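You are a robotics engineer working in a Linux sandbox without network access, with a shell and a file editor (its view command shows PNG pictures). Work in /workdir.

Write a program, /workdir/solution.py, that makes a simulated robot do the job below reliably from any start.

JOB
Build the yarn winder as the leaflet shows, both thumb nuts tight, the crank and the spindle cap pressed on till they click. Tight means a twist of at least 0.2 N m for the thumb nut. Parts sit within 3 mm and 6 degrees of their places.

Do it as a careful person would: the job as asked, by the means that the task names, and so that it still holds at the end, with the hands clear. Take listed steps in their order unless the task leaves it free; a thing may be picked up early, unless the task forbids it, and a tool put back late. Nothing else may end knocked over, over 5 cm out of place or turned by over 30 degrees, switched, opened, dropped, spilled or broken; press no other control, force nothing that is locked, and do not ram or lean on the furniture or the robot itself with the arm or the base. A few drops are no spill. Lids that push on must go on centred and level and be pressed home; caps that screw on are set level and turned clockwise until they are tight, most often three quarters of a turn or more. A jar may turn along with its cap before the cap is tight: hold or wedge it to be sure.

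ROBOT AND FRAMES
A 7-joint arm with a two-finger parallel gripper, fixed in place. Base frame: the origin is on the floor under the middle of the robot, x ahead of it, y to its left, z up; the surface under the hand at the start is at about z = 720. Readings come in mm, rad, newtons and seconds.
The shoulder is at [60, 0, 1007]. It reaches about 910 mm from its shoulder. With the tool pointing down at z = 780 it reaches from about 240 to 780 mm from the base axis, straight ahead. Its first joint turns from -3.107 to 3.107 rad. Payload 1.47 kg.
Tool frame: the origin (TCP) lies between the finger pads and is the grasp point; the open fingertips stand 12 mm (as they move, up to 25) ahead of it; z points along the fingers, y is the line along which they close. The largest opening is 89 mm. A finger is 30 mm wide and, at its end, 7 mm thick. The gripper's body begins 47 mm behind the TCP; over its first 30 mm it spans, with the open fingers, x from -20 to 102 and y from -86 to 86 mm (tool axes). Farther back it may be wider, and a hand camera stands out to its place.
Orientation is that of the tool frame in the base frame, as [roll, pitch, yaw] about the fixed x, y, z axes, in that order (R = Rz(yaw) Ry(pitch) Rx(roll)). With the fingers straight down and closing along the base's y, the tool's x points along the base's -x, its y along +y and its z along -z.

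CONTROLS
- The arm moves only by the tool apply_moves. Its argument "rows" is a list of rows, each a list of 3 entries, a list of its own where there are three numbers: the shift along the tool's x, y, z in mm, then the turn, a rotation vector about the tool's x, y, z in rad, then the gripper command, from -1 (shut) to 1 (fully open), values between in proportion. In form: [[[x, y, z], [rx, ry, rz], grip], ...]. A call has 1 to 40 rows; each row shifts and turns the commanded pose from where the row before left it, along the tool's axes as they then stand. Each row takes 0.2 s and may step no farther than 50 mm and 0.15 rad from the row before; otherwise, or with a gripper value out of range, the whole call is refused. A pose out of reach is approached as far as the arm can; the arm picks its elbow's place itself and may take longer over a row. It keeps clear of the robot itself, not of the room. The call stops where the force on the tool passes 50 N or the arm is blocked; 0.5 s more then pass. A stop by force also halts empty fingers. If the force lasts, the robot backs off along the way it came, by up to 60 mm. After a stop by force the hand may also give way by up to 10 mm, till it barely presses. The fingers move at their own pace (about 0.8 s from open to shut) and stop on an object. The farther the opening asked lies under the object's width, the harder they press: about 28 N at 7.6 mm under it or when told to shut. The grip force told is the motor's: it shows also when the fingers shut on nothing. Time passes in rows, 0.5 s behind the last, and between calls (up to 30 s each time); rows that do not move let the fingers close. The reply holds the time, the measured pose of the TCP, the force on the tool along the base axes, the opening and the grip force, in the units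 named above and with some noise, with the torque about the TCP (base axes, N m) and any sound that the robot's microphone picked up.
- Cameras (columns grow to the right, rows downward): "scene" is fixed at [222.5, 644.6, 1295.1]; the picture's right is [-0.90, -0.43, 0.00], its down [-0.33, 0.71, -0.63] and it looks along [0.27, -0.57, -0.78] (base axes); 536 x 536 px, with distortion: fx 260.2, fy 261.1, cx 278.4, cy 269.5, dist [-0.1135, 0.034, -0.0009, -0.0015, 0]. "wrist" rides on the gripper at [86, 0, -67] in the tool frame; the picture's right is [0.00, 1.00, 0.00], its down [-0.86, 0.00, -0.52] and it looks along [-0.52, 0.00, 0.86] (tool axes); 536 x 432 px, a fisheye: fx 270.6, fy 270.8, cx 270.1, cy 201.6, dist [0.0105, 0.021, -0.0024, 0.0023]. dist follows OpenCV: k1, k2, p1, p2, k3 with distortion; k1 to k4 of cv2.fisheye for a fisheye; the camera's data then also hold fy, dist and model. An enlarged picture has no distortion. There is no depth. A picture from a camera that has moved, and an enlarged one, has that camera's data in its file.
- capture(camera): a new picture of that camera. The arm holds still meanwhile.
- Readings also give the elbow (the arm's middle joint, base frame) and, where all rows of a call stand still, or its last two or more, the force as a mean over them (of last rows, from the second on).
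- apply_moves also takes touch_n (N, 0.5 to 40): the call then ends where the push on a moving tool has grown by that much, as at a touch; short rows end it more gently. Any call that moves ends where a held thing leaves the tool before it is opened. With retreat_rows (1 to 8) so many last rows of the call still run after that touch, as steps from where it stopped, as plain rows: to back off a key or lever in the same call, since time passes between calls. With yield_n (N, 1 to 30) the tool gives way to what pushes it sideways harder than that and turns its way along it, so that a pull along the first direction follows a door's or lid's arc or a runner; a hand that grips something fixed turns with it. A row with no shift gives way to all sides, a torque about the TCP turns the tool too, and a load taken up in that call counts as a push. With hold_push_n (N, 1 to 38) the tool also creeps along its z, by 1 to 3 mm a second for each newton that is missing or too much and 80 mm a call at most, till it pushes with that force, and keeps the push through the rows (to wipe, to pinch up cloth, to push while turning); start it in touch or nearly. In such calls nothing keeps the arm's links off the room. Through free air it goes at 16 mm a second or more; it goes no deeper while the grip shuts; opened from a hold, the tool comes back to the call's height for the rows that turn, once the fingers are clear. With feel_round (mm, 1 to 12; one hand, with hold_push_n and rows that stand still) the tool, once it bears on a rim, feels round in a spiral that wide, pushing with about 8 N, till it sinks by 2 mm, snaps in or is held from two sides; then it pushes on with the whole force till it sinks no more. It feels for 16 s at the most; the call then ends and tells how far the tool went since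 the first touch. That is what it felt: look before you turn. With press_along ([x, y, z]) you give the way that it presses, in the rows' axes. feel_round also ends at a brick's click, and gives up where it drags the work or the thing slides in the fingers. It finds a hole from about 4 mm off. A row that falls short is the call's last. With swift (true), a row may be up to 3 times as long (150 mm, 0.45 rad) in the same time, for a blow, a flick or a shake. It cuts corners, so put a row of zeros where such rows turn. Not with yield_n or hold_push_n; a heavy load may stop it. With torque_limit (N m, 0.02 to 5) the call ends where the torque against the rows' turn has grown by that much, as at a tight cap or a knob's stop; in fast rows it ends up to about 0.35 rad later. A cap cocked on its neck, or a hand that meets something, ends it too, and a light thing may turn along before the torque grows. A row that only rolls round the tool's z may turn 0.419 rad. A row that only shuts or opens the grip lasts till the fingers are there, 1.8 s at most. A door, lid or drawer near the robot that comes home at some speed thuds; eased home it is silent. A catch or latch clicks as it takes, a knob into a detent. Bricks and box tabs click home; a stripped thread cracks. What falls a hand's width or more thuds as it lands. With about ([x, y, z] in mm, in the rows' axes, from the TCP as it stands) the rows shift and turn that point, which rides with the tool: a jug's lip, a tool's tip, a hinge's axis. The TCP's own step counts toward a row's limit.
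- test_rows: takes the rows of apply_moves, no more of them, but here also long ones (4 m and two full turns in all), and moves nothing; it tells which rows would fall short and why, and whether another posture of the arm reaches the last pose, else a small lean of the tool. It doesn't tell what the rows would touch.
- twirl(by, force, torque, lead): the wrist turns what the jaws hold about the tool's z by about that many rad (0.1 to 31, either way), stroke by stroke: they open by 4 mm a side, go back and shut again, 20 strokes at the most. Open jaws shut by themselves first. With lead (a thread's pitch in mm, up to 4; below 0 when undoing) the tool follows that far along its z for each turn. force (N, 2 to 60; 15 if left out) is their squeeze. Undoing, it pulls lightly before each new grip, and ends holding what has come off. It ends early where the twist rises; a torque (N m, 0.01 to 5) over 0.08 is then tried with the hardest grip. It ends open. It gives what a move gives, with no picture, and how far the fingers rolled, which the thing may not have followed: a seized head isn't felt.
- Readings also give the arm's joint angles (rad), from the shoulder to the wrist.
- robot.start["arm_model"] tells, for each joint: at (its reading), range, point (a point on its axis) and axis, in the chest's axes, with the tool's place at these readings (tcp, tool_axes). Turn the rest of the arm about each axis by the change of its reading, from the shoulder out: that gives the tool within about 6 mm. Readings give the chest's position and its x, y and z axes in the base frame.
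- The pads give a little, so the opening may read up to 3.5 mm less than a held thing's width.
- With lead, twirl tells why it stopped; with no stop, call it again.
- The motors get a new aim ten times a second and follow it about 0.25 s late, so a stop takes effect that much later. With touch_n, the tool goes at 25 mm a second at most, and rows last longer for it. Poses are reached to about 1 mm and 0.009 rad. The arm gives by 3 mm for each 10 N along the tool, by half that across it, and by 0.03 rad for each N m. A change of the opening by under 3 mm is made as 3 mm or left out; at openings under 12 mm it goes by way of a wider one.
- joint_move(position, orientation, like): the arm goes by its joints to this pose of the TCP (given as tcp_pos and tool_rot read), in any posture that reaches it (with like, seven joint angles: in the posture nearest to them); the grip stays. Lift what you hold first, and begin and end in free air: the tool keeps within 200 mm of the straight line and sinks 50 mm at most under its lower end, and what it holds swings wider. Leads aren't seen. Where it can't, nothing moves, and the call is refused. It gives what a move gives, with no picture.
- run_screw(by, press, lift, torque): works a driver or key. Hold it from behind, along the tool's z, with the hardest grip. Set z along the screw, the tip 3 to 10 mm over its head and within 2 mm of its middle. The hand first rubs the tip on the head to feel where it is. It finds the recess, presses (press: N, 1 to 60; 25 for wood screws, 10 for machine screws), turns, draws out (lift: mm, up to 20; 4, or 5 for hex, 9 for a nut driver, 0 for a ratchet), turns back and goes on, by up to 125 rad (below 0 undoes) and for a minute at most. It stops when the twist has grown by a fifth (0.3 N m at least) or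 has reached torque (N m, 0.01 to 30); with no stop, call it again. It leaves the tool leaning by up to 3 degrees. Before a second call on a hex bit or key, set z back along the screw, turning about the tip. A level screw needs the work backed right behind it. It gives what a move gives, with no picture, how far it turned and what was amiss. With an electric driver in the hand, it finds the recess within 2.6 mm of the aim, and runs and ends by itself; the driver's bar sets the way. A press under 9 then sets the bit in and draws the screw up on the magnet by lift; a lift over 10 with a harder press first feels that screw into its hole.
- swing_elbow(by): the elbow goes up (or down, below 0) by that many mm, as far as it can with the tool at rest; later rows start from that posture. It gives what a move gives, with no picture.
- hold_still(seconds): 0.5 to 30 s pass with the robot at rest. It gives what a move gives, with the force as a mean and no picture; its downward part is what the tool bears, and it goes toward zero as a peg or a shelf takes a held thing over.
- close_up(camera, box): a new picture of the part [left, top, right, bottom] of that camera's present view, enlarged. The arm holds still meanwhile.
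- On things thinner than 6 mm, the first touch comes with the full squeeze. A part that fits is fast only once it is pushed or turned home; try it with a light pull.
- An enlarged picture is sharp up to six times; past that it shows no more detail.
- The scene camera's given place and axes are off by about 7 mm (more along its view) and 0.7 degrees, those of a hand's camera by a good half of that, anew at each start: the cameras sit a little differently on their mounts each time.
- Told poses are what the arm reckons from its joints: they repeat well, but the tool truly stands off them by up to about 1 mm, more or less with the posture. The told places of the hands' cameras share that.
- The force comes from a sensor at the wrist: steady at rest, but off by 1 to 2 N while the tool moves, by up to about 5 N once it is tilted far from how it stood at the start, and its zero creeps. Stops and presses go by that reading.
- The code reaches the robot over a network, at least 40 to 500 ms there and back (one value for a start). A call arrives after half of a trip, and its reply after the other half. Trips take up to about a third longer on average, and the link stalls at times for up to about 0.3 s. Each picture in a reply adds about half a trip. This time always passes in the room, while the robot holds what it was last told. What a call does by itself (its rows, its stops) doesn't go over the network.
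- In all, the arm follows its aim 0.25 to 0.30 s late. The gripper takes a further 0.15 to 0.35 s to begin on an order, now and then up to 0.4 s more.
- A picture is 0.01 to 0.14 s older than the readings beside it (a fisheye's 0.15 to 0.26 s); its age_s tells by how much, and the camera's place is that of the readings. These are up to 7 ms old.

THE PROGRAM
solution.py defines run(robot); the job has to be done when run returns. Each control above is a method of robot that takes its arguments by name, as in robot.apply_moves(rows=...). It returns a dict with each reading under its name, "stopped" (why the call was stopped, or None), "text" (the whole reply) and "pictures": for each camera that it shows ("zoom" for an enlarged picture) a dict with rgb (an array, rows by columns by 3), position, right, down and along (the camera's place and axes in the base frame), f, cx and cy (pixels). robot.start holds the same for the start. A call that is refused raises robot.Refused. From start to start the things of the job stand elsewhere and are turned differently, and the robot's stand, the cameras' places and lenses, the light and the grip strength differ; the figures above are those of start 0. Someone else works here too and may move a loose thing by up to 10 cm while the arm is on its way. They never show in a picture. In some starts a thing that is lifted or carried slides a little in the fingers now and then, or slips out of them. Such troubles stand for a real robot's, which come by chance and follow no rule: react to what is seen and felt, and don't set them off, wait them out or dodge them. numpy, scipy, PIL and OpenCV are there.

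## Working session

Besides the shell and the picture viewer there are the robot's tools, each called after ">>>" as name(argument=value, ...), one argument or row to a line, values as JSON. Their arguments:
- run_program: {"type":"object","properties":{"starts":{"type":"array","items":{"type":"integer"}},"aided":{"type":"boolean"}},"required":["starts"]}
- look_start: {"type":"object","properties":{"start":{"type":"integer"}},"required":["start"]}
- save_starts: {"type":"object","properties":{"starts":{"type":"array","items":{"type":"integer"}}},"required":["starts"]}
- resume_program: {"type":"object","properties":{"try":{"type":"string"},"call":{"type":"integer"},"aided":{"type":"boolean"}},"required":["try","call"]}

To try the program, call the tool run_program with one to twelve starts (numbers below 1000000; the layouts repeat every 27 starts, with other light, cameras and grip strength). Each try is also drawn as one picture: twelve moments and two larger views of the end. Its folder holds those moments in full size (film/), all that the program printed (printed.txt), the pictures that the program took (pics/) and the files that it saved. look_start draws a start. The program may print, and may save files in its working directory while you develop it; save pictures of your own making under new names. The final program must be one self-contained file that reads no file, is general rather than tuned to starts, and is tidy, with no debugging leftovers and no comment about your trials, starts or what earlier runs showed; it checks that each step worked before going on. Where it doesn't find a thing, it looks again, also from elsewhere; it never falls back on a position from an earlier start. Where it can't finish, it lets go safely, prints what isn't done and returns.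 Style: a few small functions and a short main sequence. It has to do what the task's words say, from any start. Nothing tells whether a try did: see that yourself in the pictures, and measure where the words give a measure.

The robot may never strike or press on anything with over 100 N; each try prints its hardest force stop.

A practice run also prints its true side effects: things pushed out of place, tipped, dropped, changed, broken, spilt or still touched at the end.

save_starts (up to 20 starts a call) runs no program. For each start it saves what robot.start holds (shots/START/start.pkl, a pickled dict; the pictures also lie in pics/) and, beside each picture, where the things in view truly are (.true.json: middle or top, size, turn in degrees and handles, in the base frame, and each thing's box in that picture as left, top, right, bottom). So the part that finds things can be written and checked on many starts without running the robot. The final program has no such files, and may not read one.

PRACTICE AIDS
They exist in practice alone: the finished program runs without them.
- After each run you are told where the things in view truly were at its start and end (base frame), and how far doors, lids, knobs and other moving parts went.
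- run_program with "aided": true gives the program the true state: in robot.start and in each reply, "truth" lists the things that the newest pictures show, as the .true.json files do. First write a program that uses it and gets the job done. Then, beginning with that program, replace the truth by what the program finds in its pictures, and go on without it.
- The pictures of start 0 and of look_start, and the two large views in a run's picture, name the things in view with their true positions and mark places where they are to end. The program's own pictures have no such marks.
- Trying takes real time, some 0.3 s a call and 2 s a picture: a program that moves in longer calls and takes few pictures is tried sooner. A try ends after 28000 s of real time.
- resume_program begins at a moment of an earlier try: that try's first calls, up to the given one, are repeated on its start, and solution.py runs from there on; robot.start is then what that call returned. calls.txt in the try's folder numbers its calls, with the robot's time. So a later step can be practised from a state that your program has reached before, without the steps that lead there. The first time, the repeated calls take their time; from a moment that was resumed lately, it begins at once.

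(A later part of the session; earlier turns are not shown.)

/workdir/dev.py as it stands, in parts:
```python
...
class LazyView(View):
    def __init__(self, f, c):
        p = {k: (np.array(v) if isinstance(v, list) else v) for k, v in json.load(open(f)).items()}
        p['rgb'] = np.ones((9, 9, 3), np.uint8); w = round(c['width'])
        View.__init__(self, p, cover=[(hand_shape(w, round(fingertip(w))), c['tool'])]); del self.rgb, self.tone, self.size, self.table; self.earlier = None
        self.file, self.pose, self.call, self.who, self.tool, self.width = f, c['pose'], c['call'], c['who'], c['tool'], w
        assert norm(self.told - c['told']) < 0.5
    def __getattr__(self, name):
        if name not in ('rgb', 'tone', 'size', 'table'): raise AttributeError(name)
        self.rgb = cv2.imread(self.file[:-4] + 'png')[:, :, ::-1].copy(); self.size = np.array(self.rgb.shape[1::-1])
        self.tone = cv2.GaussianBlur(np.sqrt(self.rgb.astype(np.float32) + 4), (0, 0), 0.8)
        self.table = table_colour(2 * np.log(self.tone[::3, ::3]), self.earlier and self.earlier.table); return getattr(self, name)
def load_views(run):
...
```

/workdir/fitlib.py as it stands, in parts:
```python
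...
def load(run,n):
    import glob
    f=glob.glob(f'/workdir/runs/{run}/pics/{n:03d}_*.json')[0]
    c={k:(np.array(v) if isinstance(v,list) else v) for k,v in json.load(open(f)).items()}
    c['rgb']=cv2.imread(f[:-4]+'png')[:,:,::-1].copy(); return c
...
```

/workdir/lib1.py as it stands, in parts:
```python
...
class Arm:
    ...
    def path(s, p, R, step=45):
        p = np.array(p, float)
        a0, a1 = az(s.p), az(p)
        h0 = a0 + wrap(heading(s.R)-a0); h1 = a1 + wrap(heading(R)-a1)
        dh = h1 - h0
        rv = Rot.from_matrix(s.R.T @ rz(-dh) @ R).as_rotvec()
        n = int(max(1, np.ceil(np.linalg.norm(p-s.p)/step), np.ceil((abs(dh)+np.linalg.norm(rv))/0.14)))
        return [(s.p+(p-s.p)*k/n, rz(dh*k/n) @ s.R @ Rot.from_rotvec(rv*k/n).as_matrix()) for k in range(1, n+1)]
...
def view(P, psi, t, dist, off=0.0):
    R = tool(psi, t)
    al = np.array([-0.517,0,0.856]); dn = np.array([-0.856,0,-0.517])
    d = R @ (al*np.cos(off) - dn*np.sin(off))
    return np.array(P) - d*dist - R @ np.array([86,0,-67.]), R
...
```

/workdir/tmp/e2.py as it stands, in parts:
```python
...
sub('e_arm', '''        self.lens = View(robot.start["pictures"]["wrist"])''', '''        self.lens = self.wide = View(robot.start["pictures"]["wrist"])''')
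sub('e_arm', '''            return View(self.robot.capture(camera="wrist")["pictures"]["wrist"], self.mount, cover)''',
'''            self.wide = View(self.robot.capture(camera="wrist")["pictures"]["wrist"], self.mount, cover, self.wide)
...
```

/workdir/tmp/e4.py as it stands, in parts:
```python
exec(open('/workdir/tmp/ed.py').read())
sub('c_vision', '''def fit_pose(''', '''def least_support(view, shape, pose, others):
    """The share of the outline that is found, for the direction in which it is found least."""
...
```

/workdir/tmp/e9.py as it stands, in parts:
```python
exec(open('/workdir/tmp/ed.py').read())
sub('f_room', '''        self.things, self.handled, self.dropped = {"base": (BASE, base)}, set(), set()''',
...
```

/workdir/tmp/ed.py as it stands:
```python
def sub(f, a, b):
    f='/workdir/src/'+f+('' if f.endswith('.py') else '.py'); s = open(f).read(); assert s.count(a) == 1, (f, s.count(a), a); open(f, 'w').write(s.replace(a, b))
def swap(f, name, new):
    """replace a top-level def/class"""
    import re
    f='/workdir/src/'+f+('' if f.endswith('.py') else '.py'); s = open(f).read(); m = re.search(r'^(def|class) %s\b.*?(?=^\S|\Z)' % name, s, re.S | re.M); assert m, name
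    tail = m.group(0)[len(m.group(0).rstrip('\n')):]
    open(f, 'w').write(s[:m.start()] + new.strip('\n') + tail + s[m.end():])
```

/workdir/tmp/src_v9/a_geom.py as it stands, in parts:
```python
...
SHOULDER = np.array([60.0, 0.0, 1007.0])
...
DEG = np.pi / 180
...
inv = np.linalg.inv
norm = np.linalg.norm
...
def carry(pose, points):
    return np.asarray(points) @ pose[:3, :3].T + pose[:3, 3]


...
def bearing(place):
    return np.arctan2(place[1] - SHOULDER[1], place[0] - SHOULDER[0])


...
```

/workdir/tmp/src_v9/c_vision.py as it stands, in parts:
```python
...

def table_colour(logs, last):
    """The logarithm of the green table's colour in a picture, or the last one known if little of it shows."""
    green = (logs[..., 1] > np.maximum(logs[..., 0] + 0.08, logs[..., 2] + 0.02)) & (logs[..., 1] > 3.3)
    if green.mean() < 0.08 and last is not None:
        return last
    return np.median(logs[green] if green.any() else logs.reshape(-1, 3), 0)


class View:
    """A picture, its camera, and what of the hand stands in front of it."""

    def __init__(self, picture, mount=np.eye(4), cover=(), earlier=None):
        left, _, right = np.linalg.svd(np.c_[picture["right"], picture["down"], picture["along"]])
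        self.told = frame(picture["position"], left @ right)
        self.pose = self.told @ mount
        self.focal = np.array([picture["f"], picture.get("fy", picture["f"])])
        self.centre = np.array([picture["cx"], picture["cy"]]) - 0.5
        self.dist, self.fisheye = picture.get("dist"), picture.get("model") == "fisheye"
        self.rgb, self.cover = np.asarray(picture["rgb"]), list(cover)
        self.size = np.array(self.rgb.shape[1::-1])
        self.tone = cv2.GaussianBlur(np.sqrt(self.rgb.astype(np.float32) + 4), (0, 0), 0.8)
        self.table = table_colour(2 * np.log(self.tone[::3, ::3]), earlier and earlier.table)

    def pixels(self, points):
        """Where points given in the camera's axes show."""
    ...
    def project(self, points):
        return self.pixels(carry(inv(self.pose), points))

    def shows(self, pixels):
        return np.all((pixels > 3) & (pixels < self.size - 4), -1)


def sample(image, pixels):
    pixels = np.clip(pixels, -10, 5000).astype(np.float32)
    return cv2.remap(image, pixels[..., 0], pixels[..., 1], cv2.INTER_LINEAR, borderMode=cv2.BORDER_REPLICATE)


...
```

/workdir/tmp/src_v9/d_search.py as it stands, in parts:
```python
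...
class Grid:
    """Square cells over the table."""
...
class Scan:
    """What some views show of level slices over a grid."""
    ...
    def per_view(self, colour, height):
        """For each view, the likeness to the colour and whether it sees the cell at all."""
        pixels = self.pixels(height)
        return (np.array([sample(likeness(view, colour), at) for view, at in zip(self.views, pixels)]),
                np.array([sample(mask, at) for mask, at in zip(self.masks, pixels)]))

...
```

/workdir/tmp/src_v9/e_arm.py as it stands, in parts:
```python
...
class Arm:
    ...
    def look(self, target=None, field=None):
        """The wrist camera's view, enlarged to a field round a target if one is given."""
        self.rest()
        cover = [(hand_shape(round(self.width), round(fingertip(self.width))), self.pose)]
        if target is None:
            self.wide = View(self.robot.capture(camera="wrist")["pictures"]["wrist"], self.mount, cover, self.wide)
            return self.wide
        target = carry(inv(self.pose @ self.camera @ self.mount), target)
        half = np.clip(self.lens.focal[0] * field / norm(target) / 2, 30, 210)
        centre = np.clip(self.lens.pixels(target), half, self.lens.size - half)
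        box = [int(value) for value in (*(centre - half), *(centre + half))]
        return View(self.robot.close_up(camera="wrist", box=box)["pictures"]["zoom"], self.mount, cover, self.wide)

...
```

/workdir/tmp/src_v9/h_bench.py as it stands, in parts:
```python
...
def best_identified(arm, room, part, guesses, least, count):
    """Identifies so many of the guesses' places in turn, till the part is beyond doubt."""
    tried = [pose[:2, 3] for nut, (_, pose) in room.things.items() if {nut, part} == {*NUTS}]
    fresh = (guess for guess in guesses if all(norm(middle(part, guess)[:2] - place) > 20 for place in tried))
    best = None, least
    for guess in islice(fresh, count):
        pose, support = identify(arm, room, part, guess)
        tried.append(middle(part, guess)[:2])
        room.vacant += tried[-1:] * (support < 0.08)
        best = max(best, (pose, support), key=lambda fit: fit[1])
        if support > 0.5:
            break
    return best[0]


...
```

View /workdir/tmp/a.png

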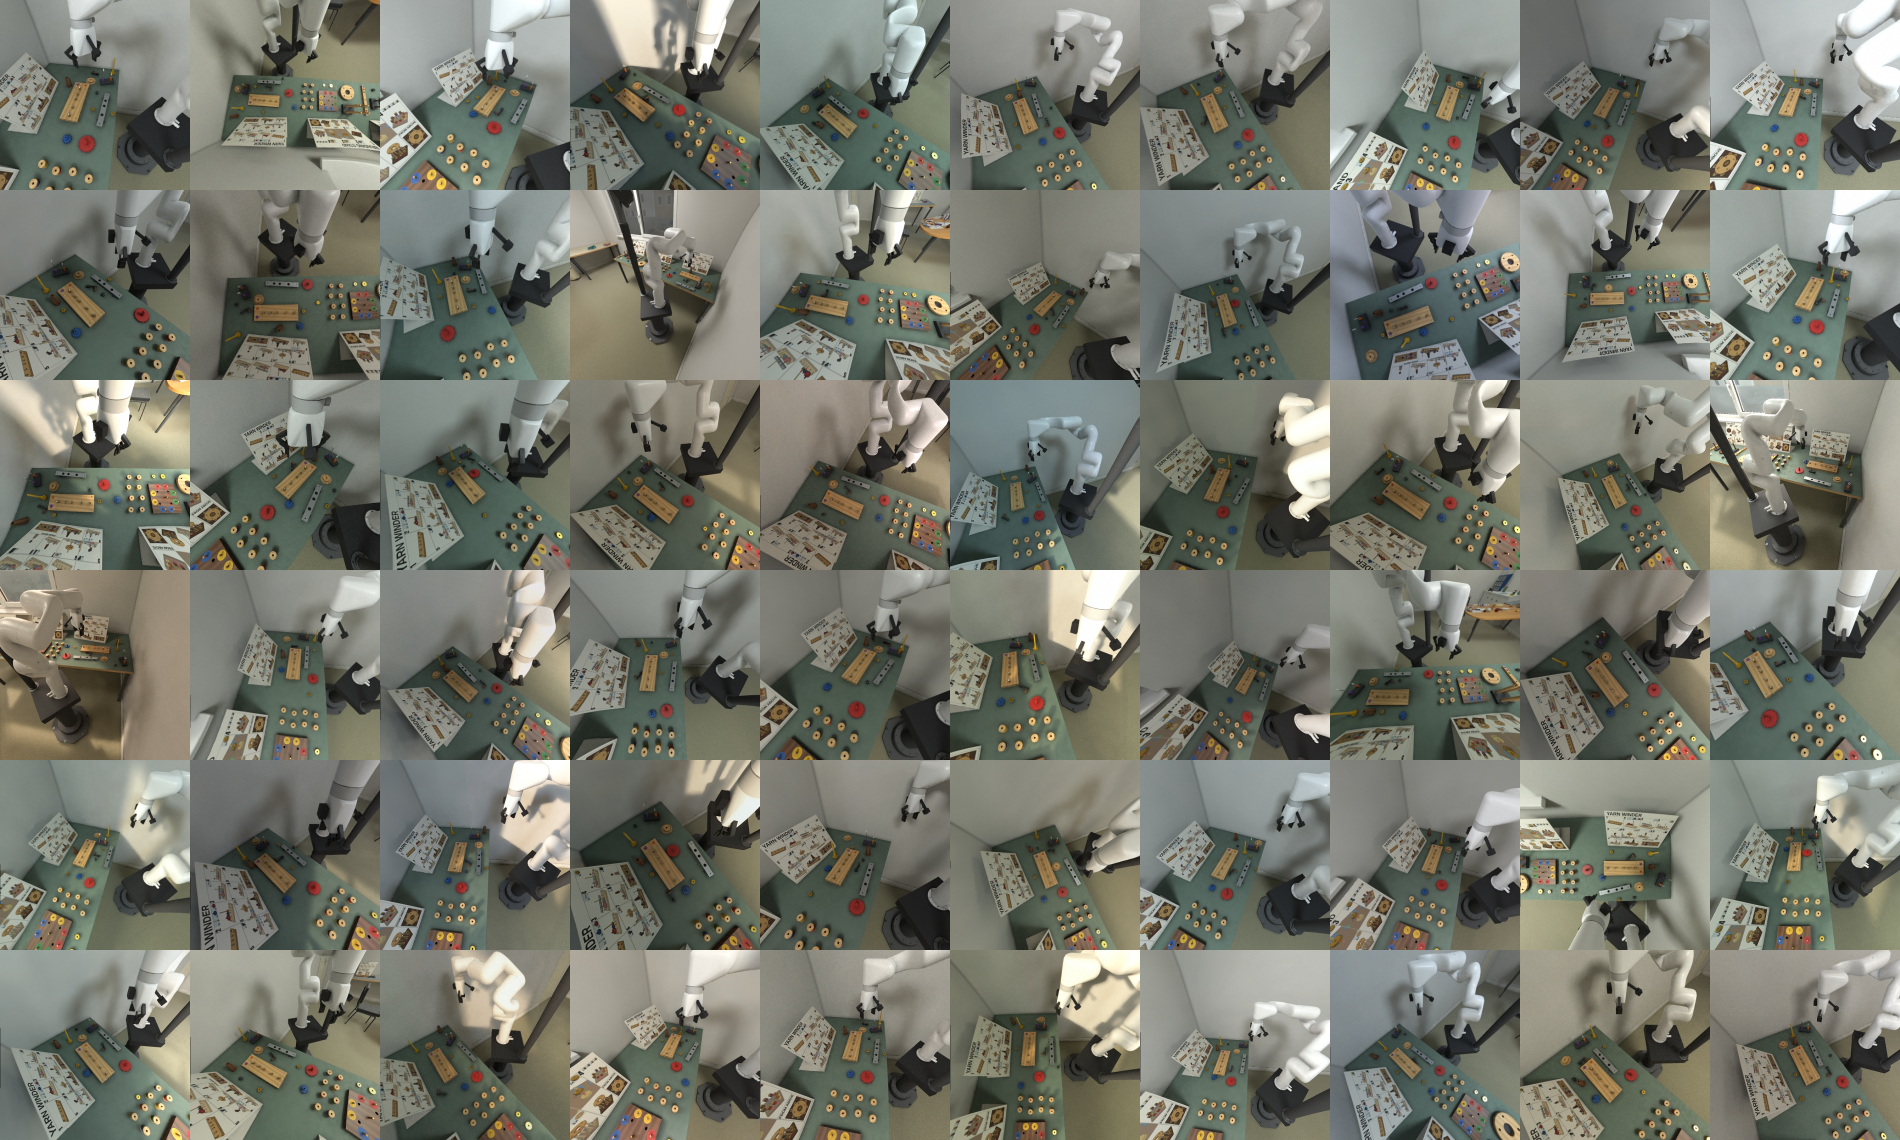

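```bash
cd /workdir && cat > tmp/t60.py <<'E'
exec(open('/workdir/dev.py').read())
import os
def start_pics(s):
    d = f'/workdir/shots/{s}/pics' if os.path.exists(f'/workdir/shots/{s}') else glob.glob(f'/workdir/runs/*_start{s}')[-1] + '/pics'
    out = {}
    for n in ('scene', 'wrist'):
        c = {k: (np.array(v) if isinstance(v, list) else v) for k, v in json.load(open(f'{d}/000_{n}.json')).items()}
        c['rgb'] = cv2.imread(f'{d}/000_{n}.png')[:, :, ::-1].copy(); out[n] = c
    return out
STARTS = list(range(40)) + list(range(100, 109)) + list(range(200, 260))
# points that are table in all layouts
u, w = np.array([1, -1]) / 2 ** .5, np.array([1, 1]) / 2 ** .5
PTS = np.array([[*(np.array([512, 428]) + a * u + b * w), 720] for a in range(-300, 280, 12) for b in range(-200, 60, 12)])
def true_table(v):
    px = v.project(PTS); ok = v.shows(px) & (carry(inv(v.pose), PTS)[:, 2] > 0)
    logs = 2 * np.log(sample(v.tone, px[None])[0][ok])
    if len(logs) < 100: return None
    c = np.c_[logs[:, 1] - logs[:, 0], logs[:, 1] - logs[:, 2]]
    k = c[:, 0] > np.quantile(c[:, 0], .6)
    return np.median(logs[k], 0)
if __name__ == '__main__':
  for s in STARTS:
    P = start_pics(s); o = []
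    for n in P:
        v = View(P[n]); t = true_table(v); logs = 2 * np.log(v.tone[::3, ::3]).reshape(-1, 3); logs = logs[logs[:, 1] > 3.5]
        br = logs[logs[:, 1] > np.quantile(logs[:, 1], .6)]; ch = lambda t: '%5.2f %5.2f' % (t[1] - t[0], t[1] - t[2])
        wh = np.median(br - br[:, 1:2], 0)
        o.append(('%s g%.1f | est %s | white %s | rel %s' % (ch(t), t[1], ch(v.table), ch(wh), ch(t - wh))) if t is not None else ' ' * 66)
    print('%3d' % s, *o, sep=' || ')
E
python3 tmp/t60.py
```

```text
  0 ||  0.15  0.12 g4.4 | est  0.15  0.12 | white  0.00  0.05 | rel  0.15  0.06 ||  0.15  0.11 g4.4 | est  0.15  0.11 | white  0.01  0.04 | rel  0.15  0.07
  1 ||  0.16  0.11 g4.4 | est  0.15  0.12 | white  0.02  0.06 | rel  0.14  0.05 ||  0.15  0.12 g4.2 | est  0.15  0.12 | white -0.01  0.07 | rel  0.17  0.06
  2 ||  0.17  0.07 g4.5 | est  0.16  0.08 | white  0.02  0.01 | rel  0.15  0.06 ||  0.19  0.08 g4.4 | est  0.18  0.08 | white  0.03  0.02 | rel  0.16  0.06
  3 ||  0.11  0.10 g4.3 | est  0.11  0.11 | white -0.03  0.07 | rel  0.14  0.03 ||  0.10  0.13 g4.3 | est  0.11  0.15 | white -0.03  0.08 | rel  0.14  0.06
  4 ||  0.16  0.11 g4.6 | est  0.15  0.12 | white  0.01  0.05 | rel  0.15  0.06 ||  0.16  0.10 g4.5 | est  0.17  0.10 | white  0.01  0.03 | rel  0.15  0.07
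  5 ||  0.19  0.11 g4.4 | est  0.17  0.08 | white  0.04  0.03 | rel  0.15  0.08 ||  0.11  0.17 g4.5 | est  0.11  0.17 | white -0.04  0.09 | rel  0.15  0.08
  6 ||  0.15  0.15 g4.5 | est  0.15  0.15 | white -0.00  0.08 | rel  0.15  0.07 ||  0.15  0.15 g4.4 | est  0.16  0.16 | white  0.00  0.10 | rel  0.15  0.05
  7 ||  0.21  0.09 g4.5 | est  0.20  0.09 | white  0.05  0.02 | rel  0.16  0.07 ||  0.24  0.07 g4.6 | est  0.23  0.08 | white  0.08  0.01 | rel  0.15  0.06
  8 ||  0.19  0.09 g4.5 | est  0.16  0.09 | white  0.01  0.05 | rel  0.17  0.04 ||  0.17  0.10 g4.4 | est  0.15  0.10 | white -0.00  0.05 | rel  0.17  0.05
  9 ||  0.10  0.14 g4.5 | est  0.10  0.15 | white -0.04  0.09 | rel  0.15  0.06 ||  0.06  0.16 g4.5 | est  0.09  0.20 | white -0.08  0.11 | rel  0.13  0.05
 10 ||  0.22  0.10 g4.4 | est  0.19  0.09 | white  0.05  0.03 | rel  0.16  0.07 ||  0.12  0.15 g4.4 | est  0.12  0.16 | white -0.05  0.09 | rel  0.17  0.06
 11 ||  0.17  0.11 g4.6 | est  0.15  0.11 | white  0.01  0.05 | rel  0.16  0.06 ||  0.17  0.11 g4.5 | est  0.15  0.12 | white  0.01  0.06 | rel  0.15  0.05
 12 ||  0.15  0.07 g4.4 | est  0.14  0.08 | white  0.00  0.01 | rel  0.15  0.05 ||  0.15  0.09 g4.6 | est  0.15  0.10 | white  0.01  0.05 | rel  0.14  0.03
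 13 ||  0.11  0.13 g4.5 | est  0.12  0.14 | white -0.04  0.10 | rel  0.16  0.03 ||  0.08  0.17 g4.5 | est  0.09  0.17 | white -0.04  0.13 | rel  0.12  0.04
 14 ||  0.16  0.10 g4.8 | est  0.16  0.11 | white  0.02  0.03 | rel  0.15  0.07 ||  0.15  0.09 g4.6 | est  0.16  0.10 | white  0.02  0.05 | rel  0.13  0.04
 15 ||  0.12  0.08 g4.4 | est  0.13  0.10 | white -0.02  0.06 | rel  0.13  0.02 ||  0.17  0.09 g4.5 | est  0.14  0.11 | white  0.03  0.06 | rel  0.13  0.03
 16 ||  0.17  0.10 g4.5 | est  0.15  0.12 | white  0.02  0.07 | rel  0.15  0.03 ||  0.16  0.03 g4.6 | est  0.15  0.07 | white  0.01  0.02 | rel  0.15  0.01
 17 ||  0.14  0.14 g4.4 | est  0.13  0.13 | white -0.01  0.06 | rel  0.15  0.08 ||  0.16  0.12 g4.5 | est  0.16  0.12 | white  0.02  0.06 | rel  0.14  0.06
 18 ||  0.19  0.09 g4.5 | est  0.18  0.10 | white  0.03  0.03 | rel  0.15  0.06 ||  0.15  0.13 g4.6 | est  0.15  0.13 | white  0.00  0.07 | rel  0.14  0.06
 19 ||  0.11  0.18 g4.7 | est  0.10  0.17 | white -0.00  0.06 | rel  0.11  0.11 ||  0.10  0.23 g4.6 | est  0.11  0.22 | white -0.01  0.12 | rel  0.12  0.11
 20 ||  0.16  0.10 g4.6 | est  0.15  0.10 | white  0.01  0.04 | rel  0.15  0.06 ||  0.14  0.13 g4.6 | est  0.14  0.13 | white  0.00  0.07 | rel  0.14  0.06
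 21 ||  0.12  0.20 g4.8 | est  0.11  0.18 | white -0.01  0.10 | rel  0.13  0.10 ||  0.11  0.22 g4.7 | est  0.10  0.21 | white  0.00  0.19 | rel  0.11  0.03
 22 ||  0.20  0.10 g4.3 | est  0.19  0.06 | white -0.00  0.07 | rel  0.20  0.03 ||  0.12  0.11 g4.1 | est  0.15  0.11 | white -0.03  0.07 | rel  0.15  0.04
 23 ||  0.13  0.13 g4.6 | est  0.13  0.14 | white -0.01  0.07 | rel  0.14  0.06 ||  0.14  0.14 g4.4 | est  0.13  0.14 | white -0.01  0.07 | rel  0.15  0.06
 24 ||  0.17  0.08 g4.3 | est  0.17  0.11 | white  0.04  0.08 | rel  0.13  0.00 ||  0.13  0.09 g4.3 | est  0.13  0.13 | white  0.02  0.10 | rel  0.11 -0.00
 25 ||  0.19  0.06 g4.6 | est  0.18  0.08 | white  0.03  0.00 | rel  0.16  0.06 ||  0.13  0.14 g4.5 | est  0.12  0.15 | white -0.03  0.08 | rel  0.15  0.06
 26 ||  0.21  0.10 g4.5 | est  0.19  0.09 | white  0.05  0.02 | rel  0.16  0.07 ||  0.19  0.11 g4.5 | est  0.18  0.10 | white  0.04  0.04 | rel  0.15  0.07
 27 ||  0.11  0.14 g4.5 | est  0.11  0.16 | white -0.02  0.08 | rel  0.13  0.06 ||  0.10  0.19 g4.5 | est  0.09  0.19 | white -0.04  0.09 | rel  0.14  0.09
 28 ||  0.19  0.11 g4.0 | est  0.17  0.10 | white  0.03  0.06 | rel  0.17  0.05 ||  0.13  0.12 g4.2 | est  0.14  0.12 | white -0.02  0.06 | rel  0.15  0.06
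 29 ||  0.15  0.06 g4.3 | est  0.14  0.09 | white -0.01  0.04 | rel  0.16  0.02 ||  0.20  0.08 g4.2 | est  0.18  0.08 | white  0.02  0.04 | rel  0.18  0.05
 30 ||  0.15  0.14 g4.4 | est  0.14  0.14 | white  0.00  0.07 | rel  0.15  0.07 ||  0.16  0.13 g4.5 | est  0.16  0.13 | white  0.02  0.06 | rel  0.14  0.07
 31 ||  0.18  0.12 g4.6 | est  0.17  0.13 | white  0.03  0.07 | rel  0.15  0.06 ||  0.15  0.15 g4.8 | est  0.15  0.17 | white  0.01  0.10 | rel  0.14  0.06
 32 ||  0.10  0.12 g4.3 | est  0.10  0.11 | white -0.06  0.08 | rel  0.16  0.04 ||  0.13  0.12 g4.5 | est  0.11  0.12 | white -0.04  0.07 | rel  0.17  0.05
 33 ||  0.18  0.08 g4.7 | est  0.19  0.07 | white  0.05  0.00 | rel  0.13  0.07 ||  0.16  0.09 g4.6 | est  0.15  0.10 | white  0.03  0.05 | rel  0.13  0.04
 34 ||  0.16  0.09 g4.4 | est  0.15  0.09 | white  0.02  0.03 | rel  0.14  0.06 ||  0.17  0.08 g4.6 | est  0.17  0.08 | white  0.03  0.05 | rel  0.14  0.02
 35 ||  0.16  0.13 g4.4 | est  0.15  0.15 | white  0.00  0.09 | rel  0.15  0.03 ||  0.17  0.16 g4.3 | est  0.17  0.15 | white  0.02  0.09 | rel  0.15  0.06
 36 ||  0.14  0.11 g4.5 | est  0.14  0.12 | white -0.00  0.05 | rel  0.15  0.05 ||  0.18  0.09 g4.4 | est  0.18  0.10 | white  0.03  0.03 | rel  0.15  0.06
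 37 ||  0.18  0.05 g4.6 | est  0.18  0.06 | white  0.02  0.00 | rel  0.16  0.05 ||  0.19  0.06 g4.7 | est  0.18  0.07 | white  0.04  0.06 | rel  0.15  0.00
 38 ||  0.14  0.13 g4.3 | est  0.13  0.12 | white -0.01  0.06 | rel  0.15  0.07 ||  0.12  0.10 g4.5 | est  0.11  0.11 | white -0.02  0.09 | rel  0.14  0.01
 39 ||  0.15  0.11 g4.6 | est  0.14  0.11 | white -0.01  0.05 | rel  0.16  0.06 ||  0.19  0.05 g4.6 | est  0.18  0.05 | white  0.04 -0.00 | rel  0.15  0.05
100 ||  0.14  0.08 g4.3 | est  0.13  0.09 | white -0.00  0.04 | rel  0.14  0.04 ||  0.16  0.08 g4.4 | est  0.15  0.08 | white  0.01  0.02 | rel  0.15  0.06
101 ||  0.29  0.02 g4.8 | est  0.11  0.06 | white  0.13 -0.04 | rel  0.17  0.06 ||  0.24  0.05 g4.8 | est  0.20  0.07 | white  0.09 -0.01 | rel  0.15  0.07
102 ||  0.15  0.14 g4.6 | est  0.12  0.12 | white -0.00  0.07 | rel  0.15  0.06 ||  0.23  0.12 g4.5 | est  0.19  0.10 | white  0.07  0.06 | rel  0.16  0.06
103 ||  0.19  0.17 g4.3 | est  0.16  0.15 | white  0.01  0.10 | rel  0.18  0.08 ||  0.20  0.14 g4.5 | est  0.17  0.12 | white  0.06  0.09 | rel  0.15  0.06
104 ||  0.17  0.10 g4.8 | est  0.16  0.10 | white  0.01  0.03 | rel  0.16  0.06 ||  0.17  0.11 g4.6 | est  0.15  0.11 | white  0.02  0.05 | rel  0.15  0.06
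105 ||  0.17  0.09 g4.6 | est  0.17  0.12 | white  0.02  0.05 | rel  0.15  0.04 ||  0.14  0.13 g4.7 | est  0.13  0.13 | white -0.01  0.09 | rel  0.14  0.04
106 ||  0.11  0.14 g4.6 | est  0.10  0.15 | white -0.03  0.07 | rel  0.14  0.07 ||  0.15  0.17 g4.5 | est  0.14  0.18 | white  0.00  0.11 | rel  0.15  0.06
107 ||  0.18  0.12 g4.4 | est  0.17  0.11 | white  0.03  0.04 | rel  0.15  0.08 ||  0.12  0.13 g4.5 | est  0.12  0.13 | white -0.03  0.06 | rel  0.15  0.07
108 ||  0.19  0.07 g4.3 | est  0.17  0.06 | white  0.04 -0.01 | rel  0.16  0.07 ||  0.19  0.07 g4.4 | est  0.17  0.07 | white  0.03  0.01 | rel  0.16  0.06
200 ||  0.18  0.10 g4.6 | est  0.17  0.10 | white  0.02  0.03 | rel  0.16  0.06 ||  0.16  0.12 g4.5 | est  0.16  0.13 | white  0.01  0.06 | rel  0.15  0.06
201 ||  0.17  0.14 g4.5 | est  0.14  0.16 | white  0.01  0.09 | rel  0.16  0.05 ||  0.16  0.10 g4.7 | est  0.17  0.10 | white  0.01  0.05 | rel  0.15  0.05
202 ||  0.19  0.07 g4.8 | est  0.19  0.09 | white  0.04  0.01 | rel  0.16  0.05 ||  0.19  0.15 g4.6 | est  0.18  0.15 | white  0.02  0.10 | rel  0.17  0.05
203 ||  0.18  0.06 g4.3 | est  0.18  0.07 | white -0.02  0.08 | rel  0.19 -0.02 ||  0.13  0.12 g4.2 | est  0.12  0.12 | white -0.02  0.14 | rel  0.14 -0.02
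204 ||  0.24  0.10 g4.6 | est  0.11  0.06 | white  0.09  0.03 | rel  0.15  0.07 ||  0.25  0.11 g4.7 | est  0.21  0.10 | white  0.09  0.06 | rel  0.15  0.05
205 ||  0.15  0.09 g4.6 | est  0.15  0.10 | white  0.00  0.03 | rel  0.15  0.06 ||  0.17  0.08 g4.5 | est  0.17  0.12 | white  0.03  0.05 | rel  0.14  0.03
206 ||  0.16  0.13 g4.4 | est  0.15  0.11 | white  0.01  0.04 | rel  0.16  0.09 ||  0.15  0.14 g4.4 | est  0.16  0.14 | white  0.01  0.07 | rel  0.14  0.07
207 ||  0.20  0.07 g4.7 | est  0.19  0.09 | white  0.04  0.02 | rel  0.16  0.05 ||  0.22  0.10 g4.7 | est  0.21  0.10 | white  0.06  0.04 | rel  0.15  0.05
208 ||  0.18  0.09 g4.2 | est  0.17  0.10 | white  0.03  0.03 | rel  0.16  0.07 ||  0.20  0.07 g4.6 | est  0.20  0.07 | white  0.05  0.01 | rel  0.14  0.06
209 ||  0.18  0.07 g4.9 | est  0.17  0.08 | white  0.03  0.00 | rel  0.15  0.07 ||  0.16  0.10 g4.7 | est  0.16  0.10 | white  0.01  0.03 | rel  0.15  0.07
210 ||  0.18  0.11 g4.5 | est  0.17  0.10 | white  0.02  0.04 | rel  0.15  0.07 ||  0.14  0.14 g4.7 | est  0.13  0.14 | white -0.01  0.08 | rel  0.15  0.06
211 ||  0.13  0.15 g4.2 | est  0.13  0.15 | white -0.02  0.09 | rel  0.15  0.06 ||  0.13  0.16 g4.3 | est  0.12  0.14 | white -0.02  0.09 | rel  0.15  0.06
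212 ||  0.25  0.06 g4.4 | est  0.23  0.07 | white  0.08  0.01 | rel  0.17  0.05 ||  0.20  0.05 g4.5 | est  0.19  0.07 | white  0.05  0.01 | rel  0.16  0.04
213 ||  0.12  0.12 g4.6 | est  0.13  0.14 | white -0.03  0.06 | rel  0.14  0.06 ||  0.13  0.14 g4.4 | est  0.13  0.16 | white -0.02  0.10 | rel  0.15  0.05
214 ||  0.18  0.06 g4.6 | est  0.17  0.11 | white  0.02  0.05 | rel  0.15  0.01 ||  0.21  0.05 g4.5 | est  0.20  0.08 | white  0.08  0.03 | rel  0.13  0.02
215 ||  0.15  0.16 g4.3 | est  0.14  0.15 | white  0.00  0.08 | rel  0.15  0.08 ||  0.17  0.17 g4.4 | est  0.17  0.17 | white  0.03  0.10 | rel  0.15  0.08
216 ||  0.22  0.07 g4.3 | est  0.21  0.08 | white  0.06  0.01 | rel  0.16  0.06 ||  0.18  0.12 g4.4 | est  0.18  0.12 | white  0.03  0.04 | rel  0.16  0.08
217 ||  0.21 -0.02 g4.3 | est  0.12  0.06 | white  0.04 -0.06 | rel  0.17  0.04 ||  0.18  0.05 g4.7 | est  0.17  0.05 | white  0.03 -0.01 | rel  0.15  0.06
218 ||  0.17  0.08 g4.5 | est  0.15  0.09 | white  0.02  0.02 | rel  0.15  0.06 ||  0.10  0.16 g4.4 | est  0.10  0.15 | white -0.04  0.10 | rel  0.14  0.06
219 ||  0.19  0.07 g4.7 | est  0.18  0.08 | white  0.04  0.02 | rel  0.15  0.04 ||  0.14  0.12 g4.5 | est  0.13  0.12 | white -0.01  0.06 | rel  0.15  0.06
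220 ||  0.17  0.10 g4.5 | est  0.17  0.10 | white -0.02  0.10 | rel  0.19 -0.00 ||  0.20  0.09 g4.4 | est  0.16  0.13 | white  0.06  0.10 | rel  0.14 -0.01
221 ||  0.19  0.13 g4.4 | est  0.18  0.13 | white  0.03  0.06 | rel  0.15  0.07 ||  0.20  0.07 g4.6 | est  0.20  0.08 | white  0.05  0.02 | rel  0.16  0.05
222 ||  0.23  0.11 g4.5 | est  0.21  0.10 | white  0.07  0.04 | rel  0.16  0.07 ||  0.21  0.11 g4.5 | est  0.20  0.10 | white  0.05  0.05 | rel  0.16  0.06
223 ||  0.14  0.17 g4.2 | est  0.11  0.16 | white -0.02  0.11 | rel  0.16  0.06 ||  0.12  0.17 g4.4 | est  0.12  0.17 | white -0.03  0.11 | rel  0.15  0.06
224 ||  0.09  0.14 g4.3 | est  0.09  0.15 | white -0.06  0.09 | rel  0.15  0.06 ||  0.13  0.18 g4.3 | est  0.11  0.19 | white -0.02  0.16 | rel  0.15  0.01
225 ||  0.29  0.05 g4.4 | est  0.25  0.04 | white  0.12 -0.01 | rel  0.17  0.06 ||  0.15  0.08 g4.4 | est  0.15  0.09 | white -0.01  0.03 | rel  0.16  0.05
226 ||  0.16  0.14 g4.3 | est  0.16  0.15 | white  0.01  0.11 | rel  0.14  0.03 ||  0.13  0.16 g4.2 | est  0.13  0.17 | white -0.03  0.14 | rel  0.16  0.02
227 ||  0.13  0.15 g4.4 | est  0.12  0.16 | white -0.02  0.10 | rel  0.15  0.06 ||  0.15  0.17 g4.4 | est  0.14  0.18 | white  0.00  0.15 | rel  0.14  0.02
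228 ||  0.17  0.15 g4.4 | est  0.15  0.14 | white  0.01  0.08 | rel  0.16  0.07 ||  0.15  0.17 g4.6 | est  0.14  0.17 | white -0.03  0.10 | rel  0.17  0.07
229 ||  0.09  0.13 g4.9 | est  0.12  0.14 | white -0.01  0.08 | rel  0.10  0.05 ||  0.07  0.15 g4.5 | est  0.09  0.19 | white -0.04  0.16 | rel  0.11 -0.01
230 ||  0.02  0.22 g4.8 | est  0.08  0.25 | white -0.09  0.15 | rel  0.11  0.07 ||  0.12  0.16 g5.0 | est  0.12  0.17 | white  0.01  0.13 | rel  0.11  0.03
231 ||  0.16  0.13 g4.7 | est  0.15  0.12 | white  0.02  0.05 | rel  0.15  0.07 ||  0.11  0.14 g4.6 | est  0.12  0.14 | white -0.02  0.08 | rel  0.13  0.05
232 ||  0.17  0.06 g4.3 | est  0.16  0.08 | white -0.01  0.05 | rel  0.18  0.01 ||  0.15  0.10 g4.4 | est  0.14  0.11 | white -0.01  0.08 | rel  0.16  0.02
233 ||  0.18  0.12 g4.4 | est  0.17  0.11 | white  0.03  0.04 | rel  0.16  0.08 ||  0.14  0.10 g4.5 | est  0.14  0.11 | white -0.01  0.03 | rel  0.15  0.07
234 ||  0.16  0.14 g4.5 | est  0.15  0.14 | white -0.00  0.07 | rel  0.16  0.07 ||  0.13  0.14 g4.6 | est  0.13  0.15 | white -0.03  0.10 | rel  0.16  0.04
235 ||  0.14  0.16 g4.5 | est  0.14  0.16 | white -0.00  0.11 | rel  0.14  0.05 ||  0.13  0.15 g4.4 | est  0.11  0.17 | white  0.00  0.14 | rel  0.13  0.01
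236 ||  0.14  0.10 g4.3 | est  0.13  0.10 | white  0.01  0.05 | rel  0.13  0.04 ||  0.08  0.12 g4.4 | est  0.11  0.15 | white -0.05  0.08 | rel  0.13  0.04
237 ||  0.18  0.14 g4.3 | est  0.18  0.14 | white  0.02  0.08 | rel  0.16  0.06 ||  0.20  0.10 g4.5 | est  0.19  0.10 | white  0.05  0.08 | rel  0.15  0.03
238 ||  0.14  0.13 g4.2 | est  0.12  0.11 | white -0.02  0.08 | rel  0.16  0.05 ||  0.23  0.08 g4.2 | est  0.18  0.07 | white  0.07  0.04 | rel  0.16  0.04
239 ||  0.19  0.08 g4.6 | est  0.18  0.08 | white  0.03  0.03 | rel  0.17  0.05 ||  0.17  0.05 g4.4 | est  0.16  0.08 | white  0.02  0.02 | rel  0.15  0.03
240 ||  0.17  0.15 g4.8 | est  0.14  0.13 | white  0.05  0.06 | rel  0.12  0.09 ||  0.14  0.17 g4.6 | est  0.14  0.20 | white -0.02  0.13 | rel  0.16  0.04
241 ||  0.17  0.07 g4.1 | est  0.16  0.07 | white  0.01  0.03 | rel  0.16  0.04 ||  0.18  0.08 g4.2 | est  0.16  0.10 | white  0.03  0.06 | rel  0.16  0.02
242 ||  0.16  0.06 g4.4 | est  0.17  0.06 | white  0.02  0.01 | rel  0.14  0.05 ||  0.15  0.06 g4.4 | est  0.14  0.07 | white -0.01  0.08 | rel  0.16 -0.02
243 ||  0.16  0.14 g4.0 | est  0.13  0.14 | white  0.01  0.10 | rel  0.15  0.03 ||  0.12  0.14 g3.9 | est  0.10  0.14 | white -0.04  0.09 | rel  0.16  0.04
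244 ||  0.15  0.15 g4.4 | est  0.14  0.13 | white -0.01  0.07 | rel  0.16  0.08 ||  0.09  0.17 g4.4 | est  0.09  0.17 | white -0.06  0.10 | rel  0.15  0.07
245 ||  0.13  0.17 g4.4 | est  0.12  0.17 | white -0.01  0.10 | rel  0.14  0.07 ||  0.10  0.19 g4.4 | est  0.10  0.20 | white -0.02  0.15 | rel  0.13  0.04
246 ||  0.21  0.07 g4.5 | est  0.19  0.08 | white  0.05  0.00 | rel  0.15  0.06 ||  0.20  0.07 g4.4 | est  0.20  0.08 | white  0.05  0.01 | rel  0.14  0.07
247 ||  0.15  0.08 g4.5 | est  0.14  0.09 | white  0.00  0.03 | rel  0.15  0.04 ||  0.20  0.08 g4.5 | est  0.18  0.08 | white  0.04  0.03 | rel  0.16  0.05
248 ||  0.17  0.16 g4.6 | est  0.16  0.16 | white  0.01  0.09 | rel  0.15  0.07 ||  0.16  0.13 g4.7 | est  0.16  0.13 | white  0.02  0.08 | rel  0.14  0.05
249 ||  0.17  0.18 g4.8 | est  0.16  0.15 | white  0.05  0.06 | rel  0.12  0.12 ||  0.16  0.14 g4.6 | est  0.14  0.16 | white  0.03  0.08 | rel  0.13  0.07
250 ||  0.21  0.10 g4.4 | est  0.15  0.08 | white  0.05  0.04 | rel  0.16  0.05 ||  0.21  0.10 g4.4 | est  0.17  0.10 | white  0.05  0.05 | rel  0.16  0.05
251 ||  0.16  0.16 g4.6 | est  0.15  0.16 | white  0.00  0.09 | rel  0.16  0.07 ||  0.13  0.17 g4.7 | est  0.12  0.17 | white -0.02  0.11 | rel  0.16  0.06
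252 ||  0.16  0.12 g4.3 | est  0.15  0.13 | white -0.02  0.10 | rel  0.18  0.02 ||  0.10  0.18 g4.3 | est  0.13  0.17 | white -0.08  0.15 | rel  0.18  0.03
253 ||  0.13  0.14 g4.6 | est  0.12  0.14 | white -0.03  0.07 | rel  0.16  0.06 ||  0.18  0.15 g4.5 | est  0.18  0.14 | white  0.01  0.08 | rel  0.17  0.07
254 ||  0.13  0.14 g4.5 | est  0.12  0.15 | white -0.02  0.07 | rel  0.15  0.06 ||  0.20  0.09 g4.6 | est  0.19  0.10 | white  0.04  0.04 | rel  0.16  0.05
255 ||  0.11  0.20 g4.4 | est  0.13  0.20 | white -0.02  0.15 | rel  0.13  0.05 ||  0.10  0.19 g4.4 | est  0.11  0.19 | white -0.03  0.14 | rel  0.14  0.05
256 ||  0.15  0.10 g4.7 | est  0.15  0.11 | white  0.01  0.04 | rel  0.14  0.07 ||  0.13  0.12 g4.5 | est  0.14  0.14 | white -0.01  0.07 | rel  0.14  0.05
257 ||  0.21  0.04 g4.6 | est  0.20  0.05 | white  0.06 -0.02 | rel  0.15  0.06 ||  0.17  0.08 g4.5 | est  0.18  0.07 | white  0.03  0.01 | rel  0.13  0.07
258 ||  0.11  0.19 g4.6 | est  0.11  0.19 | white -0.03  0.12 | rel  0.14  0.07 ||  0.15  0.16 g4.6 | est  0.16  0.16 | white  0.02  0.10 | rel  0.14  0.06
259 ||  0.12  0.12 g4.6 | est  0.12  0.12 | white -0.02  0.06 | rel  0.15  0.05 ||  0.09  0.15 g4.6 | est  0.10  0.15 | white -0.04  0.09 | rel  0.13  0.06
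```

```bash
cd /workdir && cat > tmp/t61.py <<'E'
exec(open('/workdir/tmp/t60.py').read().split("if __name__")[0])
def table_colour(tone, last=None):
    logs = 2 * np.log(cv2.resize(tone, None, fx=1 / 6, fy=1 / 6, interpolation=cv2.INTER_AREA)).reshape(-1, 3)
    logs = logs[logs[:, 1] > 3.3]
    cast = logs[:, 1:2] - logs[:, ::2]
    teal = cast[:, 0] * (abs(cast[:, 1] - 0.1) < 0.2) * (cast[:, 0] < 0.45)
    top = np.quantile(teal, Q)
    c = np.median(cast[abs(teal - top) < 0.02], 0)
    for _ in range(2):
        near = norm(cast - c, axis=1) < 0.05
        c = np.median(cast[near], 0)
    return np.median(logs[near], 0)
for Q in (0.95, 0.97, 0.985):
  E = []; B = []
  for s in STARTS:
    P = start_pics(s); V = []
    for n in P:
        tc = table_colour; globals()['table_colour'] = lambda *a: None; v = View(P[n]); globals()['table_colour'] = tc
        t = true_table(v); v.table = e = table_colour(v.tone); V.append(v)
        if t is not None:
            d = (e - e[1]) - (t - t[1]); E.append(norm(d))
            if norm(d) > 0.04: print(Q, s, n, d, '%.2f' % (e[1] - t[1]))
    b = []
    for vs in (V[:1], V[1:], V):
        scan = Scan(vs, Grid(SHOULDER, 700, 10))
        like, seen = scan.per_view("table", 0)
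        green = (scan.slice("table", 0) > 0.6) & (norm(scan.grid.places - SHOULDER[:2], axis=2) < 700)
        b += [bearing(np.median(scan.grid.places[green], 0)) / DEG if green.any() else 999, green.sum()]
    B.append(b)
  B = np.array(B); print(Q, 'err', np.quantile(E, [.5, .9, 1]))
  print(np.quantile(B, [0, .02, .1, .5, .9, .98, 1], axis=0))
E
python3 tmp/t61.py
```

```text
0.95 22 scene [0.01 0.   0.04] 0.03
0.95 33 scene [ 0.03  0.   -0.04] 0.19
0.95 213 scene [0.14 0.   0.05] 0.42
0.95 214 scene [ 0.01  0.   -0.05] 0.09
0.95 230 scene [ 0.14  0.   -0.08] -0.16
0.95 243 wrist [ 0.04  0.   -0.01] 0.29
0.95 249 scene [-0.02  0.    0.06] -0.19
0.95 249 wrist [-0.04  0.    0.03] -0.32
0.95 err [0.01 0.03 0.16]
[[ -163.3   1492.      15.15   840.      41.99  1418.  ]
 [   37.58  1635.44    16.    1017.6     43.58  1462.4 ]
 [   46.68  1862.2     21.93  1155.6     49.24  1579.2 ]
 [   51.71  2276.      37.35  1584.      54.61  2043.  ]
 [   55.63  2574.6     57.69  1968.8     60.95  2340.2 ]
 [   58.8   2755.68    62.3   2088.04    64.96  2541.8 ]
 [   59.04 11342.      62.93  2110.     169.7  11054.  ]]
0.97 19 wrist [-0.05  0.    0.06] -0.37
0.97 21 scene [-0.01  0.    0.04] -0.29
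0.97 22 scene [0.01 0.   0.04] 0.02
0.97 213 scene [0.14 0.   0.05] 0.42
0.97 214 scene [ 0.01  0.   -0.05] 0.09
0.97 230 scene [ 0.14  0.   -0.08] -0.16
0.97 249 scene [-0.03  0.    0.06] -0.19
0.97 249 wrist [-0.04  0.    0.03] -0.32
0.97 err [0.01 0.03 0.16]
[[ -163.3   1492.      15.15   840.      40.46  1418.  ]
 [   34.95  1635.44    16.    1017.6     43.58  1462.4 ]
 [   46.68  1851.      21.93  1150.8     49.24  1583.4 ]
 [   51.71  2269.      37.35  1584.      54.73  2015.  ]
 [   55.63  2566.      57.69  1969.      60.95  2335.4 ]
 [   57.98  2739.2     62.3   2086.76    64.96  2541.16]
 [   59.04 11336.      62.93  2110.     169.7  11049.  ]]
0.985 19 scene [-0.03  0.    0.06] -0.31
0.985 19 wrist [-0.05  0.    0.06] -0.37
0.985 21 scene [-0.02  0.    0.05] -0.44
0.985 22 scene [0.01 0.   0.04] 0.02
0.985 24 scene [-0.02  0.   -0.05] 0.04
0.985 214 scene [ 0.01  0.   -0.04] 0.08
0.985 249 scene [-0.03  0.    0.06] -0.19
0.985 249 wrist [-0.04  0.    0.02] -0.32
0.985 err [0.01 0.03 0.08]
[[  31.18 1457.     15.15  840.     34.05 1230.  ]
 [  36.64 1613.84   16.   1017.6    42.58 1456.64]
 [  46.48 1810.2    21.93 1150.8    48.13 1573.8 ]
 [  51.71 2242.     37.35 1584.     54.32 2011.  ]
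 [  55.31 2540.2    57.69 1969.     59.94 2319.  ]
 [  57.79 2615.72   62.3  2086.12   62.93 2477.76]
 [  59.04 2760.     62.93 2110.     64.98 2545.  ]]
```

```bash
cd /workdir && cat tmp/ed.py && python3 - <<'E'
exec(open('/workdir/tmp/ed.py').read())
swap('c_vision', 'table_colour', '''def table_colour(logs, last):
    """The logarithm of the green table's colour, from the logarithms of a picture's pixels.

    The table is the greenest large thing in a wide view. An enlarged one goes by the last wide view.
    """
    tint = logs[:, 1:2] - logs[:, ::2]
    mild = (logs[:, 1] > 3.3) & (tint[:, 0] < 0.45) & (abs(tint[:, 1] - 0.1) < 0.2)
    if last is None:
        usual = np.median(tint[tint[:, 0] * mild >= np.quantile(tint[:, 0] * mild, 0.97)], 0) - (0.015, 0)
    else:
        usual = last[1] - last[::2]
    green = mild & np.all(tint >= usual - (0.07, 0.1), 1)
    return last if last is not None and green.mean() < 0.08 else np.median(logs[green], 0)
''')
sub('c_vision', '''        self.table = table_colour(2 * np.log(self.tone[::3, ::3]), earlier and earlier.table)''',
'''        coarse = cv2.resize(self.tone, None, fx=1 / 6, fy=1 / 6, interpolation=cv2.INTER_AREA)
        self.table = table_colour(2 * np.log(coarse).reshape(-1, 3), wide and wide.table)''')
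sub('c_vision', 'cover=(), earlier=None', 'cover=(), wide=None')
sub('e_arm', '''["pictures"]["wrist"], self.mount, cover, self.wide)''', '''["pictures"]["wrist"], self.mount, cover)''')
sub('h_bench', 'room.vacant += tried[-1:] * (support < 0.08)', '''if support < 0.08:
            room.vacant.append(tried[-1])''')
s = open('dev.py').read()
s = s.replace("table_colour(2 * np.log(self.tone[::3, ::3]), self.earlier and self.earlier.table)", "table_colour(2 * np.log(cv2.resize(self.tone, None, fx=1 / 6, fy=1 / 6, interpolation=cv2.INTER_AREA)).reshape(-1, 3), self.earlier and self.earlier.table)").replace("p['rgb'] = np.ones((9, 9, 3), np.uint8)", "p['rgb'] = np.full((12, 12, 3), (80, 92, 82), np.uint8)")
open('dev.py', 'w').write(s)
E
cat > tmp/t62.py <<'E'
exec(open('/workdir/tmp/t60.py').read().split("if __name__")[0])
def old(logs, last=None):
    green = (logs[..., 1] > np.maximum(logs[..., 0] + 0.08, logs[..., 2] + 0.02)) & (logs[..., 1] > 3.3)
    return np.median(logs[green], 0), green.mean()
E = []; B = []
for s in STARTS:
    P = start_pics(s); V = []
    for n in P:
        v = View(P[n]); t = true_table(v); e = v.table; V.append(v)
        d = (e - e[1]) - (t - t[1]); E.append(norm(d))
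        if norm(d) > 0.045: print(s, n, d, '%.2f' % (e[1] - t[1]))
    b = []
    for vs in (V[:1], V[1:], V):
        scan = Scan(vs, Grid(SHOULDER, 700, 10))
        green = (scan.slice("table", 0) > 0.6) & (norm(scan.grid.places - SHOULDER[:2], axis=2) < 700)
        b += [bearing(np.median(scan.grid.places[green], 0)) / DEG if green.any() else 999, green.sum()]
    B.append(b)
B = np.array(B); print('err', np.quantile(E, [.5, .9, 1]))
print(np.quantile(B, [0, .02, .1, .5, .9, .98, 1], axis=0))
for run in sorted(glob.glob('runs/026_*') + glob.glob('runs/027_*') + glob.glob('runs/030_*')):
    V = load_views(run[5:]); D = []; Z_ = []
    for v in V[::3]:
        o, m = old(2 * np.log(v.tone[::3, ::3]))
        if m > .08: (D if v.fisheye else Z_).append(np.r_[(v.table - v.table[1] - o + o[1])[::2], v.table[1] - o[1]])
    print(run, len(D), np.median(D, 0), abs(np.array(D)).max(0), '|', len(Z_) and abs(np.array(Z_)).max(0))
E
python3 tmp/t62.py
```

```text
def sub(f, a, b):
    f='/workdir/src/'+f+('' if f.endswith('.py') else '.py'); s = open(f).read(); assert s.count(a) == 1, (f, s.count(a), a); open(f, 'w').write(s.replace(a, b))
def swap(f, name, new):
    """replace a top-level def/class"""
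    import re
    f='/workdir/src/'+f+('' if f.endswith('.py') else '.py'); s = open(f).read(); m = re.search(r'^(def|class) %s\b.*?(?=^\S|\Z)' % name, s, re.S | re.M); assert m, name
    tail = m.group(0)[len(m.group(0).rstrip('\n')):]
    open(f, 'w').write(s[:m.start()] + new.strip('\n') + tail + s[m.end():])
214 scene [ 0.01  0.   -0.04] 0.07
err [0.01 0.03 0.05]
[[  35.91 1495.     15.15  839.     39.61 1248.  ]
 [  40.31 1621.88   16.17 1019.24   42.58 1459.64]
 [  46.68 1856.     21.93 1157.6    48.43 1580.2 ]
 [  51.71 2276.     37.35 1584.     54.32 2024.  ]
 [  55.63 2557.6    58.04 1983.     59.94 2336.  ]
 [  57.33 2690.28   61.91 2094.36   62.93 2506.64]
 [  59.04 2842.     62.9  2116.     64.98 2558.  ]]
runs/026_start10 7 [0.   0.   0.01] [0.02 0.01 0.02] | [0.01 0.01 0.14]
runs/026_start14 10 [ 0. -0.  0.] [0. 0. 0.] | [0.   0.   0.01]
runs/026_start17 7 [0. 0. 0.] [0. 0. 0.] | [0. 0. 0.]
runs/026_start23 9 [ 0.  0. -0.] [0. 0. 0.] | [0.   0.01 0.02]
runs/026_start24 10 [-0.   -0.   -0.01] [0.02 0.01 0.04] | [0.03 0.04 0.13]
runs/026_start25 8 [ 0. -0. -0.] [0.   0.   0.01] | [0.01 0.01 0.14]
runs/026_start26 6 [ 0. -0.  0.] [0.   0.   0.01] | [0.01 0.   0.03]
runs/026_start4 5 [0. 0. 0.] [0. 0. 0.] | [0.   0.   0.02]
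runs/027_start27 7 [0.01 0.   0.  ] [0.01 0.01 0.07] | [0.03 0.03 0.12]
runs/027_start28 6 [ 0.  0. -0.] [0.01 0.   0.01] | [0.05 0.05 0.18]
runs/027_start30 8 [ 0. -0.  0.] [0. 0. 0.] | [0.   0.   0.01]
runs/027_start45 5 [ 0. -0. -0.] [0. 0. 0.] | [0.   0.   0.03]
runs/027_start46 7 [ 0. -0. -0.] [0. 0. 0.] | [0.   0.   0.01]
runs/027_start47 6 [-0. -0.  0.] [0.   0.   0.01] | [0.   0.   0.01]
runs/027_start48 5 [0. 0. 0.] [0.   0.   0.01] | [0.01 0.01 0.06]
runs/027_start49 7 [ 0. -0.  0.] [0.   0.   0.01] | [0.   0.   0.02]
runs/030_start100 6 [-0. -0. -0.] [0. 0. 0.] | [0.01 0.   0.03]
numpy/_core/fromnumeric.py:3860: RuntimeWarning: Mean of empty slice.
  return _methods._mean(a, axis=axis, dtype=dtype,
numpy/_core/_methods.py:136: RuntimeWarning: invalid value encountered in divide
  ret = um.true_divide(
numpy/_core/_methods.py:144: RuntimeWarning: invalid value encountered in scalar divide
  ret = ret.dtype.type(ret / rcount)
Traceback (most recent call last):
  File "/workdir/tmp/t62.py", line 25, in <module>
    print(run, len(D), np.median(D, 0), abs(np.array(D)).max(0), '|', len(Z_) and abs(np.array(Z_)).max(0))
                                        ~~~~~~~~~~~~~~~~~~~~^^^
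ValueError: zero-size array to reduction operation maximum which has no identity
```

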